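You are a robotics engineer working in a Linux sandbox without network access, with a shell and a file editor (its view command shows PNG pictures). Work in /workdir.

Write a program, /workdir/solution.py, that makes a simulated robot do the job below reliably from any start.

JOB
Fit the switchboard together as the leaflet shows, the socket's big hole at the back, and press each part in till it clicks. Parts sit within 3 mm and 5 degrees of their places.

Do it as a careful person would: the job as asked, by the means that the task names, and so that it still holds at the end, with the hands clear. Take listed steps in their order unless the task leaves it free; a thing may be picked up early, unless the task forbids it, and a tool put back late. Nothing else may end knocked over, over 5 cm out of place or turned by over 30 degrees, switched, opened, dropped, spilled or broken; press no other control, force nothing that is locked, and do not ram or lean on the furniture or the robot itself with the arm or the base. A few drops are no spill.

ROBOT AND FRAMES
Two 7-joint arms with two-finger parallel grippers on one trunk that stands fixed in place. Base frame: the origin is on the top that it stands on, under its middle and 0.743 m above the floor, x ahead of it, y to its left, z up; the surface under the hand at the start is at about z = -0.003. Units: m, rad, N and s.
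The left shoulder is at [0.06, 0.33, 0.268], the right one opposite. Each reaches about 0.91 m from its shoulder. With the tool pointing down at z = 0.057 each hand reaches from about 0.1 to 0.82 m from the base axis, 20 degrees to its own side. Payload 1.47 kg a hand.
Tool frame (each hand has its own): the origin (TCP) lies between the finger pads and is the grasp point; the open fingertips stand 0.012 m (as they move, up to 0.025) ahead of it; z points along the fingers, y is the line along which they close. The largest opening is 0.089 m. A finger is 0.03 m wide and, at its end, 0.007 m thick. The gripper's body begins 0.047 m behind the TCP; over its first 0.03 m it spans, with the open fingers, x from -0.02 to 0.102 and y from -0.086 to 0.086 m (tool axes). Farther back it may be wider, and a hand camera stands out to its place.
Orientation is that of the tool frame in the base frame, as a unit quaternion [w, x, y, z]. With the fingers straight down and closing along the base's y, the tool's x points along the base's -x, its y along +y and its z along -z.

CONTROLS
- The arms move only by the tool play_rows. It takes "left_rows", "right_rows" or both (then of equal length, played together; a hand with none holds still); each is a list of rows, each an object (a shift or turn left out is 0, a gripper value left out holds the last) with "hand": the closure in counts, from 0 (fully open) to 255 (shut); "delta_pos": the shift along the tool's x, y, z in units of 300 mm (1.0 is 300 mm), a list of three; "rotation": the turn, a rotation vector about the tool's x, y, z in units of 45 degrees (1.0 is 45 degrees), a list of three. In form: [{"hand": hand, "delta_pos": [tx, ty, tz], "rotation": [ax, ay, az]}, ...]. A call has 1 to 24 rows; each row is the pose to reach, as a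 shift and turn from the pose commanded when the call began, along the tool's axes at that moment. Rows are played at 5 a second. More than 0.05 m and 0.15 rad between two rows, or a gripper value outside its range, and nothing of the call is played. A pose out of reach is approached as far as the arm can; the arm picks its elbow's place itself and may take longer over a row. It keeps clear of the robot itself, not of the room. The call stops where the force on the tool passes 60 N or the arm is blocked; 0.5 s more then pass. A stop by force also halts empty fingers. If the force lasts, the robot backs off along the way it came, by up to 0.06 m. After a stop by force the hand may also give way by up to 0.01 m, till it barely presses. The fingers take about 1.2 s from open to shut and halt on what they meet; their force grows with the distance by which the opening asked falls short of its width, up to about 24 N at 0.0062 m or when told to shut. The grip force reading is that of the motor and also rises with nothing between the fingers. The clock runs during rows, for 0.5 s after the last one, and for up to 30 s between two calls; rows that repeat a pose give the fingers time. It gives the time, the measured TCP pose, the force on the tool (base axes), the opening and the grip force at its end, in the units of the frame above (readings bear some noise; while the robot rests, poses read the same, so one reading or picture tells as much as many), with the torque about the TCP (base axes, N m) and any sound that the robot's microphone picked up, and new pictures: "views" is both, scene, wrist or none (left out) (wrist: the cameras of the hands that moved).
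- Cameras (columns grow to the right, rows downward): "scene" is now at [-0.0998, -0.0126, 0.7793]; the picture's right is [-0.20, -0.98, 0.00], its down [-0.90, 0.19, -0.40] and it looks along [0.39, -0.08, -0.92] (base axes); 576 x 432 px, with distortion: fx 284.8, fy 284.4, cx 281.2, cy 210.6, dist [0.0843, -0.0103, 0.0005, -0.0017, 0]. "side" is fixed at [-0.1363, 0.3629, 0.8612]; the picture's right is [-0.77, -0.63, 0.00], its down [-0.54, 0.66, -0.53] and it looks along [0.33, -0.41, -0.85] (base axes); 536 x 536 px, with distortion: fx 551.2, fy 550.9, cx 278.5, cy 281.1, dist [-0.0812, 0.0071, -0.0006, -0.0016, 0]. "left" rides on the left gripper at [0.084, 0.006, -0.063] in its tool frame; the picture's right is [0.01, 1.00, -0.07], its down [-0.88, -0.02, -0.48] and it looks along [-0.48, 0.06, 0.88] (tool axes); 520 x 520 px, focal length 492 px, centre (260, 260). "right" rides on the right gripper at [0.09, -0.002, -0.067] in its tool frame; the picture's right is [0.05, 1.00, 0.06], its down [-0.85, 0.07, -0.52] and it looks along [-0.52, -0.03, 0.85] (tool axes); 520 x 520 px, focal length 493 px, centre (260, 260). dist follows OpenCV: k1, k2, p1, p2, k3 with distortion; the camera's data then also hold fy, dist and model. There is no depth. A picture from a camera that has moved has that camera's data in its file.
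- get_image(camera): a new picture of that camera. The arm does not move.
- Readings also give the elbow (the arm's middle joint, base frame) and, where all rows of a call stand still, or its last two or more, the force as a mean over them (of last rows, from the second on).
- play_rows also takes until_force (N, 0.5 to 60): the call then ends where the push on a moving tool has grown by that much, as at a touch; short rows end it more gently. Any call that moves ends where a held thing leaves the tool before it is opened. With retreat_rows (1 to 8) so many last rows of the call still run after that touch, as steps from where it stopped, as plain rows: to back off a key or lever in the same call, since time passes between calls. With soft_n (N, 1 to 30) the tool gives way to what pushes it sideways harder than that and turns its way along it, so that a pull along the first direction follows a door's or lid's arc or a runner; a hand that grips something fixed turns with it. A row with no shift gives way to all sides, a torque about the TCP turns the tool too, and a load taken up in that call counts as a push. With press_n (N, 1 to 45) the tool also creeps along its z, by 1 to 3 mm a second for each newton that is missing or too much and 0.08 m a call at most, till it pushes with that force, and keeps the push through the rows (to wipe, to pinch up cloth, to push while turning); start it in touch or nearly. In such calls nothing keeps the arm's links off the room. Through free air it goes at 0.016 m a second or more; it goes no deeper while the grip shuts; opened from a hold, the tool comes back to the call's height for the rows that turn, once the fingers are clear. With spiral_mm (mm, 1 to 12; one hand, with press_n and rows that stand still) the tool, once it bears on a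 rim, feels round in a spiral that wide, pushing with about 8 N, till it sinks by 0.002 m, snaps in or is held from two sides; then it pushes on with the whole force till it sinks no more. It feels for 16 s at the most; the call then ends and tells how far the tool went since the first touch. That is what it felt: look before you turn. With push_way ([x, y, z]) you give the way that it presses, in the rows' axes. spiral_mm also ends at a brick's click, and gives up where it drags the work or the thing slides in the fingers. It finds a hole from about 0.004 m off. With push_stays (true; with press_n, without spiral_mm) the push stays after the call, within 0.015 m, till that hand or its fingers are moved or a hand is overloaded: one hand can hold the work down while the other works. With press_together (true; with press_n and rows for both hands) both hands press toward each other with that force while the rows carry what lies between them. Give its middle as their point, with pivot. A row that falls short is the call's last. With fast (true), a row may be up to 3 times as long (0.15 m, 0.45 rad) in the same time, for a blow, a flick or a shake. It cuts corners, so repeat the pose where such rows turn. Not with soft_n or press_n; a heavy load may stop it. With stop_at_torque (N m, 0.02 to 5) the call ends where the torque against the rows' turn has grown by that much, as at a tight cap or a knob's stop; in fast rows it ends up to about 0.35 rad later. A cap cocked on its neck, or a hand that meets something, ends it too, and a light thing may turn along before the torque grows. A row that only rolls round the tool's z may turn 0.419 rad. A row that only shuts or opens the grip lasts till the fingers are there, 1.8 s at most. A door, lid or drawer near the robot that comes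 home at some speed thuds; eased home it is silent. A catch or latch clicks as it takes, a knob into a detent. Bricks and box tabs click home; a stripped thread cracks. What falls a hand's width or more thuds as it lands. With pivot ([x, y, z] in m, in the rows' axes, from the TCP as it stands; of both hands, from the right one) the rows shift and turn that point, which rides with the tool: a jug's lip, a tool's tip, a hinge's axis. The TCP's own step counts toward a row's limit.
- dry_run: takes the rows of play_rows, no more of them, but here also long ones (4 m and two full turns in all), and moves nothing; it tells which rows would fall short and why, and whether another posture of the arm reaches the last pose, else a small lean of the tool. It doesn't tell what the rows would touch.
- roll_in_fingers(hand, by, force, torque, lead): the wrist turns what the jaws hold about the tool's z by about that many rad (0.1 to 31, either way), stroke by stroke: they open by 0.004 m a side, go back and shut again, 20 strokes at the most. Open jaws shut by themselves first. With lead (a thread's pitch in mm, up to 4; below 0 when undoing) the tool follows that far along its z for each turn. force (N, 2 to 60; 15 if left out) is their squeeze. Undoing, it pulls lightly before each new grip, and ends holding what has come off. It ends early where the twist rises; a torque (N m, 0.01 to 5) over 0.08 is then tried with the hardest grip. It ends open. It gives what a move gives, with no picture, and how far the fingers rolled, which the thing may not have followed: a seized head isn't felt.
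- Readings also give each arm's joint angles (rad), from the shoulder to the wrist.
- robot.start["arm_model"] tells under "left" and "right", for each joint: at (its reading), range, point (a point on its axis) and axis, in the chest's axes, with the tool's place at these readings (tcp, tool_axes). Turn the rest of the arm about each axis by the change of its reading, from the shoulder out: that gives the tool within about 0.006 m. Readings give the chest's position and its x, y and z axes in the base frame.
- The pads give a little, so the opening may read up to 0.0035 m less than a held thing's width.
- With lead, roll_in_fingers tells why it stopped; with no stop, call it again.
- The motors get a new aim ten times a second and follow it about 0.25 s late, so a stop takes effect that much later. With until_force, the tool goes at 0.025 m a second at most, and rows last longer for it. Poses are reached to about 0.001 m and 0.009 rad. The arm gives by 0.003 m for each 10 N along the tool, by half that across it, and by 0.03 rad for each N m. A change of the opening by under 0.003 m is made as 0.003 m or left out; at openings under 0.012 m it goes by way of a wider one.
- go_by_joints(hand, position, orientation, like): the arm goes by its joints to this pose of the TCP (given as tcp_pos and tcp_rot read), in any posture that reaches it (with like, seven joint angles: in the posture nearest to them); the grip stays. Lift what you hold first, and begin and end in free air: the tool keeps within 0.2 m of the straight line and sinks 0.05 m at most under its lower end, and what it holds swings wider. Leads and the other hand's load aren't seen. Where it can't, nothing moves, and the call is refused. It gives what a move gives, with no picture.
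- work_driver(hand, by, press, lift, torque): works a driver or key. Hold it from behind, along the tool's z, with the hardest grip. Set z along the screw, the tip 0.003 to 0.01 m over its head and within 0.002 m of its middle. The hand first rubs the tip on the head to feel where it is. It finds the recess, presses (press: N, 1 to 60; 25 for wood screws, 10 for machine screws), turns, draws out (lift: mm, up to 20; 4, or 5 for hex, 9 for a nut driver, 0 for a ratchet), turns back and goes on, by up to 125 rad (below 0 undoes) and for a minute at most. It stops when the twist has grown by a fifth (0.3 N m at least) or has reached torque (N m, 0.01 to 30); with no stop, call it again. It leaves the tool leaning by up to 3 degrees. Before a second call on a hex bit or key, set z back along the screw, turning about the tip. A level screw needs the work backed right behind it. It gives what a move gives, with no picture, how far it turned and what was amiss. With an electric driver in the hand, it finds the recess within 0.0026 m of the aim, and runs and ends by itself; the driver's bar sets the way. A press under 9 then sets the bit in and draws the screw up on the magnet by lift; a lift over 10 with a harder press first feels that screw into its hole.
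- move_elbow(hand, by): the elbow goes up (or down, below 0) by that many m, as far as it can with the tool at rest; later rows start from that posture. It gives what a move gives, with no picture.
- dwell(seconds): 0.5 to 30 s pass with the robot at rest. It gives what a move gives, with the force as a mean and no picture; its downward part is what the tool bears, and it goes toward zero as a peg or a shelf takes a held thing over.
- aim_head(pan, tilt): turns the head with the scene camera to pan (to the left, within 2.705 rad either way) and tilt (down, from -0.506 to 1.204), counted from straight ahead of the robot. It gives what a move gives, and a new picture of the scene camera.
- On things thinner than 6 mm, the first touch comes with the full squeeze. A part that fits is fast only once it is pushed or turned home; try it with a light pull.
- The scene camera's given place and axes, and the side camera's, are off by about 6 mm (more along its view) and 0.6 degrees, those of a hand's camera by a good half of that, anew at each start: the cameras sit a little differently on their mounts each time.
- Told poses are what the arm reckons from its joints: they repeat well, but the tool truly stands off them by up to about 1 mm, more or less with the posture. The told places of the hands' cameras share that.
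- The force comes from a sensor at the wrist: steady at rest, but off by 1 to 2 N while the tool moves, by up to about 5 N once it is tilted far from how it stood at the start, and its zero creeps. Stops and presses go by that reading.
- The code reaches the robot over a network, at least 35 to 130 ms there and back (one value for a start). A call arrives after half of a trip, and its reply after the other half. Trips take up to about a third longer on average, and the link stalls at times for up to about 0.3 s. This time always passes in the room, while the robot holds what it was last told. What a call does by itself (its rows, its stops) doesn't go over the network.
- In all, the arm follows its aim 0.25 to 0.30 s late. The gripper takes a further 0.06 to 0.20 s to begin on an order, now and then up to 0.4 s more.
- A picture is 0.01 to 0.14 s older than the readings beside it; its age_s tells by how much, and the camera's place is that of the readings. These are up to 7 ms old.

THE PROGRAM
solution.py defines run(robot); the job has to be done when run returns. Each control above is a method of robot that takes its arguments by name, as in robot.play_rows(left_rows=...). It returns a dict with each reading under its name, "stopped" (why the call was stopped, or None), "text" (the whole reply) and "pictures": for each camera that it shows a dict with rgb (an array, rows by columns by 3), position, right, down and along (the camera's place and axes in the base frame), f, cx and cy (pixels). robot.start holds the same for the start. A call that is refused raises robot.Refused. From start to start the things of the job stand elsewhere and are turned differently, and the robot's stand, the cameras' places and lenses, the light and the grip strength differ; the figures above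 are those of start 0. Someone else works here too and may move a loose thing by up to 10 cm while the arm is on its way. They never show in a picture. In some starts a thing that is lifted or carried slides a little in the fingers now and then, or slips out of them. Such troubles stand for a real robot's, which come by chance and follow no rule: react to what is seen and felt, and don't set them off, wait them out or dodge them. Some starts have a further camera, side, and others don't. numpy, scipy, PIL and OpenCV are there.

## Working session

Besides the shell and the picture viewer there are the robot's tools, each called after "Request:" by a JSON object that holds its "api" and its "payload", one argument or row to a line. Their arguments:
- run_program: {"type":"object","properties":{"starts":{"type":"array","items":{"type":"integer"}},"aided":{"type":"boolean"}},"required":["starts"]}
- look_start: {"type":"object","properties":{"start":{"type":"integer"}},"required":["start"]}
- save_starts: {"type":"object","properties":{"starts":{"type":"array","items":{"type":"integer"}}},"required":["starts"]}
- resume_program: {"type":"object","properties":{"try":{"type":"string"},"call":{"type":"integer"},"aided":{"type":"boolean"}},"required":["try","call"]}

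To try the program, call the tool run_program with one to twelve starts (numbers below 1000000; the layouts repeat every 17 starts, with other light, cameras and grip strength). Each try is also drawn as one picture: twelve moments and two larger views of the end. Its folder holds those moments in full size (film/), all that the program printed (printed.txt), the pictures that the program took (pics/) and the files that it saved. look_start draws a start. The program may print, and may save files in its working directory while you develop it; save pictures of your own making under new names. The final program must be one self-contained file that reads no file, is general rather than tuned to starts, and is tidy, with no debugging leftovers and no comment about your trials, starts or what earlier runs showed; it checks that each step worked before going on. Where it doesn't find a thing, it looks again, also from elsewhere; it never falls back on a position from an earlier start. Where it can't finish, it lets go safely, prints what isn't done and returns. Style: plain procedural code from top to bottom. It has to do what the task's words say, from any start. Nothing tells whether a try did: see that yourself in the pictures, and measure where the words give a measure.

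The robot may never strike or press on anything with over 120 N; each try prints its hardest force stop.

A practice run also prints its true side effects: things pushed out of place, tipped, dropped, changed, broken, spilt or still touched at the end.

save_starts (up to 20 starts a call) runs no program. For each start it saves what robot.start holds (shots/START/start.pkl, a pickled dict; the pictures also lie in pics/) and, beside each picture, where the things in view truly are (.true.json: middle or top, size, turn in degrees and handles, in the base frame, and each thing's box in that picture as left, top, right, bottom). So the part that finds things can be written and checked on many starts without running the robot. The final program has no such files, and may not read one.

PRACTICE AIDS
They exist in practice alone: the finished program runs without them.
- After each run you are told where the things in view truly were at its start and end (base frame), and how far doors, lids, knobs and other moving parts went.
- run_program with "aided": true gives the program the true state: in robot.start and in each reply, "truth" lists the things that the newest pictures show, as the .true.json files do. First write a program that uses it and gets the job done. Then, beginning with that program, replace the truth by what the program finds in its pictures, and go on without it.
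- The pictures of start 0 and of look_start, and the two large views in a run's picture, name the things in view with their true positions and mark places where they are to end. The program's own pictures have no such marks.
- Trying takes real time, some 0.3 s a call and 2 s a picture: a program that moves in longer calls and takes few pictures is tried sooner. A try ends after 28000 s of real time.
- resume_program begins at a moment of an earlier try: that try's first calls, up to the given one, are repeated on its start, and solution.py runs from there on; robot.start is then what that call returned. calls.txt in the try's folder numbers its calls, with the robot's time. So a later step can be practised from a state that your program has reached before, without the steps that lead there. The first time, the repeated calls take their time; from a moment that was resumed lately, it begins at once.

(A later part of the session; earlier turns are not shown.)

```bash
cd /workdir && ls && wc -l src/*.py && cat build.sh && cat src/a_head.py && cat src/k_plan.py
```

```text
__pycache__
an.sh
bd.sh
build.sh
carve.pkl
ck.py
dbg.py
det0.pkl
det1.pkl
dev.py
e1.py
e10.py
e2.py
e3.py
e4.py
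e5.py
e6.py
e7.py
e8.py
e9.py
ed.py
exp1.py
exp10.py
exp11.py
exp2.py
exp3.py
exp4.py
exp5.py
exp6.py
exp7.py
exp8.py
exp9.py
exp_common.py
exp_truth.py
he0.pkl
lg.sh
lint.py
m0.pkl
m1.pkl
o0.txt
o1.txt
pics
runs
sheet.py
shots
show.py
solution.py
src
src_bak1
src_bak2
src_bak3
src_bak4
src_bak5
st.sh
start0
t1.py
t10.py
t11.py
t12.py
t13.py
t14.py
t15.py
t16.py
t17.py
t18.py
t19.py
t2.py
t20.py
t21.py
t22.py
t23.py
t24.py
t25.py
t26.py
t27.py
t28.py
t29.py
t3.py
t30.py
t31.py
t32.py
t33.py
t34.py
t35.py
t36.py
t37.py
t38.py
t39.py
t4.py
t40.py
t41.py
t42.py
t43.py
t44.py
t45.py
t46.py
t5.py
t50.py
t51.py
t52.py
t53.py
t54.py
t55.py
t56.py
t57.py
t58.py
t59.py
t6.py
t60.py
t61.py
t62.py
t63.py
t7.py
t8.py
t9.py
truth.py
v
walls.pkl
   72 src/a_head.py
   61 src/b_kin.py
  108 src/c_shapes.py
  178 src/d_body.py
  244 src/e_motion.py
  111 src/f_views.py
  207 src/g_fit.py
  178 src/h_find.py
   83 src/i_room.py
  351 src/j_survey.py
  121 src/k_plan.py
  329 src/l_work.py
 2043 total
#!/bin/bash
# build.sh [extra files]: joins the sections into solution.py
cd /workdir; cat src/*.py "$@" > solution.py
"""Fit the switchboard together: socket, two switches, pilot light, dimmer, cover plate, knob."""
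import functools
import itertools

import cv2
import numpy as np
from scipy import ndimage
from scipy.sparse import csr_matrix
from scipy.sparse.csgraph import dijkstra
from scipy.spatial.distance import cdist
from scipy.spatial.transform import Rotation

HANDS = ("left", "right")
OTHER = {"left": "right", "right": "left"}
X, Y, Z = np.eye(3)
MM = 0.001


# ---------------------------------------------------------------- frames

def unit(v):
    return v / np.maximum(np.linalg.norm(v, axis=-1, keepdims=True), 1e-12)


def frame(position=(0, 0, 0), turn=(0, 0, 0)):
    """The 4 x 4 pose with this position and rotation vector."""
    pose = np.eye(4)
    pose[:3, :3] = cv2.Rodrigues(np.array(turn, float))[0]
    pose[:3, 3] = position
    return pose


def inverse(pose):
    out = np.eye(4)
    out[:3, :3] = pose[:3, :3].T
    out[:3, 3] = -pose[:3, :3].T @ pose[:3, 3]
    return out


def carry(pose, points):
    """Points given in a pose's own frame, in the frame that the pose is given in."""
    return np.asarray(points) @ pose[:3, :3].T + pose[:3, 3]


def shifted(pose, shift):
    return frame(shift) @ pose


def turn_of(pose):
    return Rotation.from_matrix(pose[:3, :3]).as_rotvec()


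def heading(v):
    return np.arctan2(v[1], v[0])


def apart(a, b):
    """The distance and the angle between two poses."""
    step = inverse(a) @ b
    return np.linalg.norm(step[:3, 3]), np.linalg.norm(turn_of(step))


def between(a, b, share):
    step = inverse(a) @ b
    return a @ frame(share * step[:3, 3], share * turn_of(step))


def tool_down(position, yaw, lean=0.0):
    """Fingers down, the camera's side toward yaw; a positive lean raises the camera's side."""
    return frame(position, yaw * Z) @ frame(turn=np.pi * X) @ frame(turn=lean * Y)


# ---------------------------------------------------------------- choosing grips

LEAN_STEP = np.radians(82.75 / 6)
LEAN_LIMITS = (-0.52, 1.0)
HOVER = 0.05

# Let go at one of these tilts, from so many mm up, a part falls onto its side or its foot.
TIPPINGS = {"cover": [], "knob": [(-2.05 * Y, 3), (-0.49 * Y, 3)]} | dict.fromkeys(CAPS, [(-1.93 * Y, 0)])

# The ways to pinch a part: the turn of the closing line from its y, then in mm its width there and
# the bounds for the fingertips' corners: across, lowest and highest.
NARROW_PINCHES = [(0, 40, 9, 12, 30), (np.pi / 2, 22.7, 17.5, 12, 30)]
PINCHES = {"socket": [(0, 40, 20.5, 14, 28), (np.pi / 2, 46.4, 17.5, 14, 28)],
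           "switch": NARROW_PINCHES, "pilot light": NARROW_PINCHES, "dimmer": NARROW_PINCHES,
           "cover": [(0, 56, 90, 1.8, 7.2)], "knob": [(0, 18, 30, 2, 13)]}


def grips_for(kind):
    """Tool poses in the part's frame, from all round each closing line, with a roomy and a tight opening."""
    grips, scale = [], world["scale"]
    angles = [0] if kind == "cover" else np.arange(14) * LEAN_STEP
    shifts = [0, 0.035] if kind == "cover" else [0]
    for (turn, *sizes), side, angle, shift in itertools.product(PINCHES[kind], (0, np.pi), angles, shifts):
        width, across, lowest, highest = np.array(sizes) * MM * scale
        sine, cosine = abs(np.sin(angle)), np.cos(angle)
        tip = [shift + max(FINGER_HALF_WIDTH * abs(cosine) - across, -0.02 * sine), 0,
               lowest + FINGER_HALF_WIDTH * sine if cosine > -0.4 else highest - FINGER_HALF_WIDTH * sine]
        if kind == "knob" and angle > 1:
            tip = (lowest + highest) / 2 * Z - 1.5 * MM * np.array([sine, 0, cosine])
        plane = frame(turn=(turn + side) * Z)
        for hand, yaw, (play, cost) in itertools.product(HANDS, (0, np.pi), ((0.02, 0), (0.009, 1))):
            tips = plane @ frame(tip, angle * Y) @ tool_down((0, 0, 0), yaw)
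            grips.append({"hand": hand, "tool": tips @ frame(-tip_reach(width) * Z), "width": width,
                          "opening": width + play, "toward": plane[:3, 0],
                          "corners": carry(tips, [FINGER_HALF_WIDTH * X, -FINGER_HALF_WIDTH * X]),
                          "cost": cost + 30 * shift + 0.5 * (cosine < -0.4)})
    return grips


def lean_cost(part, pose, grip, seated):
    """How awkward a grip is on the part in this pose, obstacles aside."""
    tool = pose @ grip["tool"]
    lean = np.arctan2(tool[2, 0], -tool[2, 2])
    if abs(tool[2, 1]) > 0.1 or not LEAN_LIMITS[0] < lean < LEAN_LIMITS[1]:
        return np.inf
    if carry(pose, grip["corners"])[:, 2].min() < world["table"] + MM:
        return np.inf
    if seated and PINCHES[part["kind"]] is NARROW_PINCHES:
        if pose[:3, :3] @ grip["toward"] @ world["board"]["pose"][:3, 0] < 0.5:
            return np.inf
    return 1 + grip["cost"] + (1.5 if seated else 0.4) * lean ** 2


def working_poses(tool, upright=True):
    """The pose from which the tool comes, straight above or partly back along the fingers, and the pose itself."""
    return [shifted(tool, HOVER * (Z if upright else 0.5 * (Z - tool[:3, 2]))), tool]


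def free_spots(part, seat):
    """Roomy places on the table for setting a part down, each with its cost."""
    grid = np.array(list(itertools.product(np.arange(0.05, 0.6, 0.02), np.arange(-0.8, 0.8, 0.02), [0.02], [0])))
    grid[:, 2] += world["table"]
    overhang = max(part_box(part)[1][0] - 0.04, 0)
    from_parts = box_gaps(grid[:, None], part_boxes([part])) - overhang
    from_rest = np.minimum(room_gaps(grid[:, None]), box_gaps(grid[:, None], STAND_BOXES) - 0.04) - overhang
    detour = sum(np.linalg.norm(grid[:, :2] - pose[:2, 3], axis=1) for pose in (part["pose"], seat))
    costs = np.where((from_parts > 0.05) & (from_rest > 0.06),
                     detour + 8 * (0.14 - from_rest).clip(0, None) + 10 * (0.08 - from_parts).clip(0, None), np.inf)
    spots = []
    while len(spots) < 7 and costs.min() < np.inf:
        spots.append((grid[costs.argmin(), :2], costs.min()))
        costs[np.linalg.norm(grid[:, :2] - spots[-1][0], axis=1) < 0.09] = np.inf
    return spots


def next_move(part, seat):
    """The first move of the best chain of pick-ups and set-downs that ends at the seat, or None.

    Places and grips are the nodes of a graph; an edge is weighed exactly once a best chain uses it."""
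    kind, grips = part["kind"], grips_for(part["kind"])
    tilts = [(tilt, 0, 0) for tilt in RESTS[kind]] + [(tilt, rise, 2) for tilt, rise in TIPPINGS[kind]]
    starts = [(pose, 0) for pose in alike(kind, part["pose"])]
    stages = [(shifted(resting(kind, spot, yaw, tilt), rise * MM * Z), cost / 2 + extra)
              for spot, cost in free_spots(part, seat) for yaw in COMPASS for tilt, rise, extra in tilts]
    goals = [(pose, 0) for pose in alike(kind, seat)]
    if is_toppled_socket(part):
        goals = [(pose, cost) for pose, cost in stages if pose[2, 2] > 0.9]
    places, ends = starts + goals + stages, range(len(starts), len(starts + goals))
    seated = [apart(pose, seat)[0] < 0.03 for pose, _ in places]
    known = np.array([[cost + lean_cost(part, pose, grip, seated[p]) for grip in grips]
                      for p, (pose, cost) in enumerate(places)])
    costs, postures = known + 0.6, {}
    while goals:
        rows, columns = np.nonzero(costs < np.inf)
        graph = csr_matrix((costs[rows, columns], (rows, columns + len(places))), (sum(costs.shape),) * 2)
        lengths, before, _ = dijkstra(graph, False, ends, True, min_only=True)
        chain = [lengths[:len(starts)].argmin()]
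        if lengths[chain[0]] == np.inf:
            break
        while chain[-1] not in ends:
            chain.append(before[chain[-1]])
        edges = [(min(pair), max(pair) - len(places)) for pair in zip(chain, chain[1:])]
        fresh = [edge for edge in edges if edge not in postures]
        if not fresh:
            return {"grip": grips[edges[0][1]], "from": places[chain[0]][0], "to": places[chain[2]][0],
                    "seats": seated[chain[2]], "posture": postures[edges[0]]}
        p, g = min(fresh)
        cost, postures[p, g] = reach(grips[g]["hand"], working_poses(places[p][0] @ grips[g]["tool"], seated[p]),
                                     grips[g]["opening"], [part] + assembly() * int(seated[p]))
        costs[p, g] = known[p, g] + cost
    return None


def assembly():
    return [world["board"]] + [part for part in world["parts"] if part.get("fitted")]


def seat_of(part):
    return world["board"]["pose"] @ frame(part["seat"] * MM * world["scale"])
```

```bash
cd /workdir && cat src/l_work.py
```

```text
# ---------------------------------------------------------------- handling the parts

LOOKING_GAP = 0.06
WORKING_LEANS = (0, 0.35, -0.35, 0.65, -0.52, 0.9)

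# In mm above its seat: where a part meets what it fits into, where it has surely entered, and where it stands safely.
DEPTHS = {"cover": (12, 2.5, 2.5), "knob": (8.5, 4, 4)} | dict.fromkeys(CAPS, (CAP_FOOT, 16, 9.5))


def in_seat(part):
    return part["pose"] is not None and apart(part["pose"], seat_of(part))[0] < 0.03


def doubt_all():
    for part in others_than(assembly()):
        if not in_seat(part):
            forget(part)


def take_hold(hand, part, grip):
    world["held"][hand] = {"part": part, "grip": grip, "in_hand": inverse(tool_pose(hand)) @ part["pose"]}


def let_go(hand):
    held, world["held"][hand] = world["held"][hand], None
    set_gap(hand, held["grip"]["opening"])
    withdraw(hand, working_poses(tool_pose(hand), in_seat(held["part"]))[0])


def check_hold(hand, view):
    """Measure how the part sits in the fingers; tells whether it is still there."""
    held, tool = world["held"][hand], tool_pose(hand)
    part = held["part"]
    doubt, axes = (KNOB_IN_HAND, part["pose"][:3, :3]) if part["kind"] == "knob" else (IN_HAND, tool[:3, :3])
    if holds(hand) and (track(view, [part], doubt, axes) or track(view, [part], np.multiply(IN_HAND, 3), axes)):
        held["in_hand"] = inverse(tool) @ part["pose"]
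    return holds(hand)


def is_right_way_round(view, part):
    """Whether a close picture bears out which way round the part was thought to be."""
    if part["kind"] == "knob" and shows_wrong_end(view, part):
        part["pose"] = end_for_end(part)
        return False
    turned = dict(part, pose=part["pose"] @ frame(turn=np.pi * Z))
    return (len(alike(part["kind"], part["pose"])) > 1
            or fit([view], [part], ON_TABLE)[1] > fit([view], [turned], ON_TABLE)[1])


def pick_up(part, move):
    """Take a part from where it rests; tells whether the hand has it."""
    grip, hand = move["grip"], move["grip"]["hand"]
    part["pose"] = move["from"]
    if not work_at(hand, move["posture"], grip["opening"]):
        return False
    view, axes = take_view(hand), world["board"]["pose"][:3, :3]
    if not (track(view, [part], IN_SEAT if in_seat(part) else ON_TABLE, axes) and is_right_way_round(view, part)):
        forget(part)
        return False
    hover, tool = working_poses(part["pose"] @ grip["tool"], in_seat(part))
    slide(hand, between(hover, tool, 0.15))
    if lower(hand, tool) > 0.004:
        doubt_all()
    else:
        set_gap(hand, grip["width"] - 0.012)
        take_hold(hand, part, grip)
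    return withdraw(hand, hover) and holds(hand)


def carry_over(hand, targets, seated):
    """Bring the held part over one of the poses and tell which; None if that fails."""
    held = world["held"][hand]
    options = [(hand, working_poses(target @ inverse(held["in_hand"]), seated)) for target in targets]
    chosen = approach(options, held["grip"]["opening"], assembly() * seated)
    return chosen[1][1] @ held["in_hand"] if chosen and holds(hand) else None


def set_down(hand, *targets):
    """Put the held part on the table in one of the poses; tells whether it was let go there."""
    held, target = world["held"][hand], carry_over(hand, targets, False)
    if target is None or not check_hold(hand, take_view(hand)):
        return False
    hover, tool = working_poses(shifted(target, -MM * Z) @ inverse(held["in_hand"]), False)
    slide(hand, between(hover, tool, 0.15))
    if lower(hand, tool, 4) > 0.007:
        withdraw(hand, hover)
        doubt_all()
        return False
    held["part"]["pose"] = target
    let_go(hand)
    return True


def has_slipped(held):
    """Whether the fingertips have strayed from where they were to hold the part."""
    corners, slip = held["grip"]["corners"], inverse(held["grip"]["tool"] @ held["in_hand"])
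    return np.linalg.norm(carry(slip, corners) - corners, axis=1).max() > 0.004


def feel_in(hand, tool, kind):
    """Lower the held part toward its seat, feeling for the way in; tells how far above it the part ends."""
    _, entered, safe = np.multiply(DEPTHS[kind], MM * world["scale"])
    height = lower(hand, tool, step=0.002)
    if safe < height < entered:
        lower(hand, tool, 20, MM)
    elif height > entered and kind not in CAPS:
        slide(hand, world["aim"][hand], still=1, press_n=9, spiral_mm=3, push_way=(-tool[2, :3]).tolist())
    return tool_pose(hand)[2, 3] - tool[2, 3]


def insert(hand, target):
    """Set the held part into its seat; tells whether it was let go there."""
    held, on_board = world["held"][hand], inverse(world["board"]["pose"]) @ target
    part = held["part"]
    rim, entered, _ = np.multiply(DEPTHS[part["kind"]], MM * world["scale"])
    if carry_over(hand, [target], True) is None:
        return False
    for aside in (0 * X, 0 * X, X, -X):
        view = take_view(hand)
        if not check_hold(hand, view) or has_slipped(held) or not follow_board(view, [part]):
            return False
        tool = world["board"]["pose"] @ frame(1.5 * MM * aside) @ on_board @ inverse(held["in_hand"])
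        slide(hand, shifted(tool, (rim + 0.016) * Z), 0.01, still=1)
        if feel_in(hand, tool, part["kind"]) < entered:
            let_go(hand)
            return True
        withdraw(hand, shifted(tool, (rim + 0.02) * Z))
    return False


def put_down_here(hand):
    if holds(hand):
        lower(hand, shifted(tool_pose(hand), (world["table"] - tool_pose(hand)[2, 3]) * Z))
    if world["held"][hand]:
        let_go(hand)


def empty(hand):
    """Put what the hand holds on a free spot of the table."""
    held = world["held"][hand]
    if holds(hand):
        part = held["part"]
        for spot, _ in free_spots(part, seat_of(part)):
            poses = [pose for yaw, tilt in itertools.product(COMPASS, RESTS[part["kind"]])
                     for pose in alike(part["kind"], resting(part["kind"], spot, yaw, tilt))]
            if holds(hand):
                set_down(hand, *(pose for pose in poses if lean_cost(part, pose, held["grip"], False) < np.inf))
    put_down_here(hand)


def height_in_seat(view, part):
    """How far the picture shows a part to stand above its seat; None if it isn't there."""
    on_seat = inverse(seat_of(part)) @ part["pose"]
    if follow_board(view):
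        part["pose"] = seat_of(part) @ on_seat
        if track(view, [part], IN_SEAT, world["board"]["pose"][:3, :3]) and is_over_seat(part):
            return max(part["pose"][2, 3] - seat_of(part)[2, 3], 0)
    forget(part)
    return None


def on_fingertips(spot, yaw, lean, gap):
    """The tool pose in which the fingertips rest on a spot; leaning, they do so by their lower corners."""
    return tool_down(spot, yaw, lean) @ frame(np.sign(lean) * FINGER_HALF_WIDTH * X - tip_reach(gap) * Z)


def drag(part):
    """Draw a part that can't be gripped where it lies toward open ground, with the fingertips on its top."""
    top, gap = np.r_[foot_of(part)[:2], corners_of(part)[:, 2].max()], pressing_gap(part)
    obstacles = part_boxes([part]) + STAND_BOXES[1:]

    def room_along(way):
        path = np.c_[foot_of(part) + np.outer([0.5, 1], way), np.zeros(2)][:, None]
        from_robot = ball_gaps(path, np.vstack([MAST_BALLS, COLUMN_BALLS])) - 0.03
        return np.min([box_gaps(path, obstacles), room_gaps(path + [0, 0, 0.02, 0]), from_robot], axis=0).sum()

    ways = sorted((0.05 * frame(turn=yaw * Z)[:3, 0] for yaw in COMPASS), key=room_along, reverse=True)
    touches = [on_fingertips(top, yaw, lean, gap) for yaw in COMPASS for lean in WORKING_LEANS]
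    for way in [] if in_seat(part) else ways[:4]:
        options = [(hand, working_poses(touch, False) + [shifted(touch, way)]) for hand in HANDS for touch in touches]
        chosen = approach(options, gap, [part])
        if chosen:
            hand, (hover, touch, _) = chosen
            slide(hand, between(hover, touch, 0.6), still=1)
            lower(hand, shifted(touch, -0.008 * Z), 2, MM)
            slide(hand, shifted(tool_pose(hand), way), 0.005, press_n=3, push_way=(-touch[2, :3]).tolist())
            return withdraw(hand, shifted(hover, way))
    world["barred"].clear()
    return False


def rough_grips(part):
    """Ways to pinch a part however it lies, the deepest and narrowest first: each an opening with tool poses."""
    pinches, outline, lowest = [], outline_of(part), world["table"] + 0.003
    for yaw in np.arange(36) * np.pi / 36:
        middle = frame(outline.mean(0), yaw * Z)
        along, across, _ = carry(inverse(middle), outline).T
        low, high = np.percentile(across[np.abs(along) < 0.02], [0, 100])
        if high - low < FULL_GAP - 0.02:
            pinches.append((high - low, yaw, *carry(middle, (low + high) / 2 * Y)))
    for sink, asides, pinch in itertools.product((0.009, 0.002, -0.005), ([0], [-0.012, 0.012]), sorted(pinches)):
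        width, yaw, x, y, z = pinch
        tips = [tool_down([x, y, max(z - sink, lowest + FINGER_HALF_WIDTH * abs(lean))], yaw + side, lean)
                for side in (0, np.pi) for lean in WORKING_LEANS[:4]]
        yield width + 0.016, [pose @ frame([aside, 0, -tip_reach(width)]) for pose in tips for aside in asides]


def fish_out(part):
    """Grab a part anyhow and put it down on open ground; tells whether there was a way to try that."""
    raised = foot_of(part)[2] > world["table"] + 0.005
    tries = ((approach([(hand, working_poses(tool, raised)) for hand in HANDS for tool in tools], gap, [part]), gap)
             for gap, tools in rough_grips(part))
    chosen, gap = next((one for one in tries if one[0]), (None, None))
    if not chosen:
        return False
    hand, (hover, tool) = chosen
    lower(hand, tool)
    set_gap(hand, 0)
    take_hold(hand, part, {"width": max(gap_now(hand), 0.012), "opening": gap})
    withdraw(hand, hover)
    for spot, _ in free_spots(part, seat_of(part)):
        targets = [frame([*spot, world["table"]], yaw * Z) @ shifted(part["pose"], -foot_of(part)) for yaw in COMPASS]
        if not holds(hand) or carry_over(hand, targets, False) is not None:
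            break
    put_down_here(hand)
    forget(part)
    return True


def pressing_gap(part):
    return {"knob": 0, "cover": 0.046 * world["scale"]}.get(part["kind"], 0.016)


def pressing_poses(part, lean):
    """The tool poses in which the fingertips rest on the seated part."""
    kind = part["kind"]
    top = CAP_TOP * MM if kind == "dimmer" else SHAPES[kind]["corners"][:, 2].max()
    spot = [0.006 * (PINCHES[kind] is NARROW_PINCHES and not lean), 0, top * world["scale"]]
    yaws = COMPASS if kind in ("knob", "socket") else (0, np.pi)
    return [seat_of(part) @ on_fingertips(spot, yaw, lean, pressing_gap(part)) for yaw in yaws]


def push_in(hand, tool, clicks):
    """Push the fingertips down to a pose, harder and harder till there is a click; tells whether they met anything."""
    idle = push_now(hand)
    height = lower(hand, shifted(tool, -0.003 * Z), 5, 0.002)
    for force in (16, 26, 35, 43, 50, 52):
        if world["clicks"] == clicks and height > -0.006:
            height = bear_down(hand, tool, idle + force)
    bear_down(hand, tool, idle)
    withdraw(hand, shifted(tool, HOVER * Z))
    return height > -0.006


def press_home(part, clicks):
    """Press a part that stands in its seat till it clicks, three times at most; tells whether it is seen to be home."""
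    tries = (approach([(hand, working_poses(pose)) for hand in HANDS for pose in pressing_poses(part, lean)],
                      LOOKING_GAP, assembly() + [part]) for lean in WORKING_LEANS)
    hand, poses = next(filter(None, tries), (None, None))
    if not hand:
        return False
    on_board = inverse(world["board"]["pose"]) @ poses[1]
    highest = (DEPTHS[part["kind"]][1] + 1) * MM * world["scale"]
    for attempt in range(4):
        height = height_in_seat(take_view(hand), part)
        if height is None or height > highest:
            return False
        if height < 0.0035 and (world["clicks"] > clicks or attempt == 3):
            part.update(fitted=True, clicked=world["clicks"] > clicks, pose=seat_of(part))
            return True
        tool, highest = world["board"]["pose"] @ on_board, max(height - 0.002, 0.005)
        set_gap(hand, pressing_gap(part))
        slide(hand, shifted(tool, (height + 0.012) * Z), 0.01, still=1)
        if not push_in(hand, tool, clicks if height < 0.0035 else world["clicks"]):
            forget(part)
            return False
        set_gap(hand, LOOKING_GAP)
        if world["clicks"] > clicks:
            part["pose"] = seat_of(part)
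    return False


def advance(part, clicks):
    """Take the next step toward having a part fitted; tells whether it went as planned."""
    move = next_move(part, seat_of(part))
    if not move:
        return fish_out(part) or drag(part)
    if not pick_up(part, move):
        return False
    if not move["seats"]:
        return set_down(move["grip"]["hand"], move["to"])
    return insert(move["grip"]["hand"], move["to"]) and press_home(part, clicks)


def fit_part(part):
    """Bring a part into its seat, by way of the table where the grip has to change, and press it home."""
    clicks = world["clicks"]
    for _ in range(24):
        if not in_seat(part):
            forget(part)
        find_missing()
        if part["pose"] is None:
            part["pose"] = seat_of(part)  # The one place left where it can be, which the fingertips will tell.
            return press_home(part, clicks)
        if not advance(part, clicks):
            for hand in HANDS:
                empty(hand)
            view = find_board()
            if not view:
                return False
            forget(part)
            if np.linalg.norm((part["last"] - seat_of(part)[:3, 3])[:2]) < 0.06:
                look_in_seat(view, part)
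            if in_seat(part) and any(apart(pose, seat_of(part))[1] < 0.3 for pose in alike(part["kind"], part["pose"])):
                press_home(part, clicks)
        if part.get("fitted"):
            return True
    return False


def run(robot):
    begin(robot)
    if survey():
        all(fit_part(part) for part in world["parts"][1:])
    for hand in HANDS:
        park(hand)
    undone = [part["kind"] + (" (in place, but no click was heard)" if part.get("fitted") else "")
              for part in world["parts"][1:] if not part.get("clicked")]
    print("Not fitted: " + ", ".join(undone) if undone else "The switchboard is fitted together.")
```

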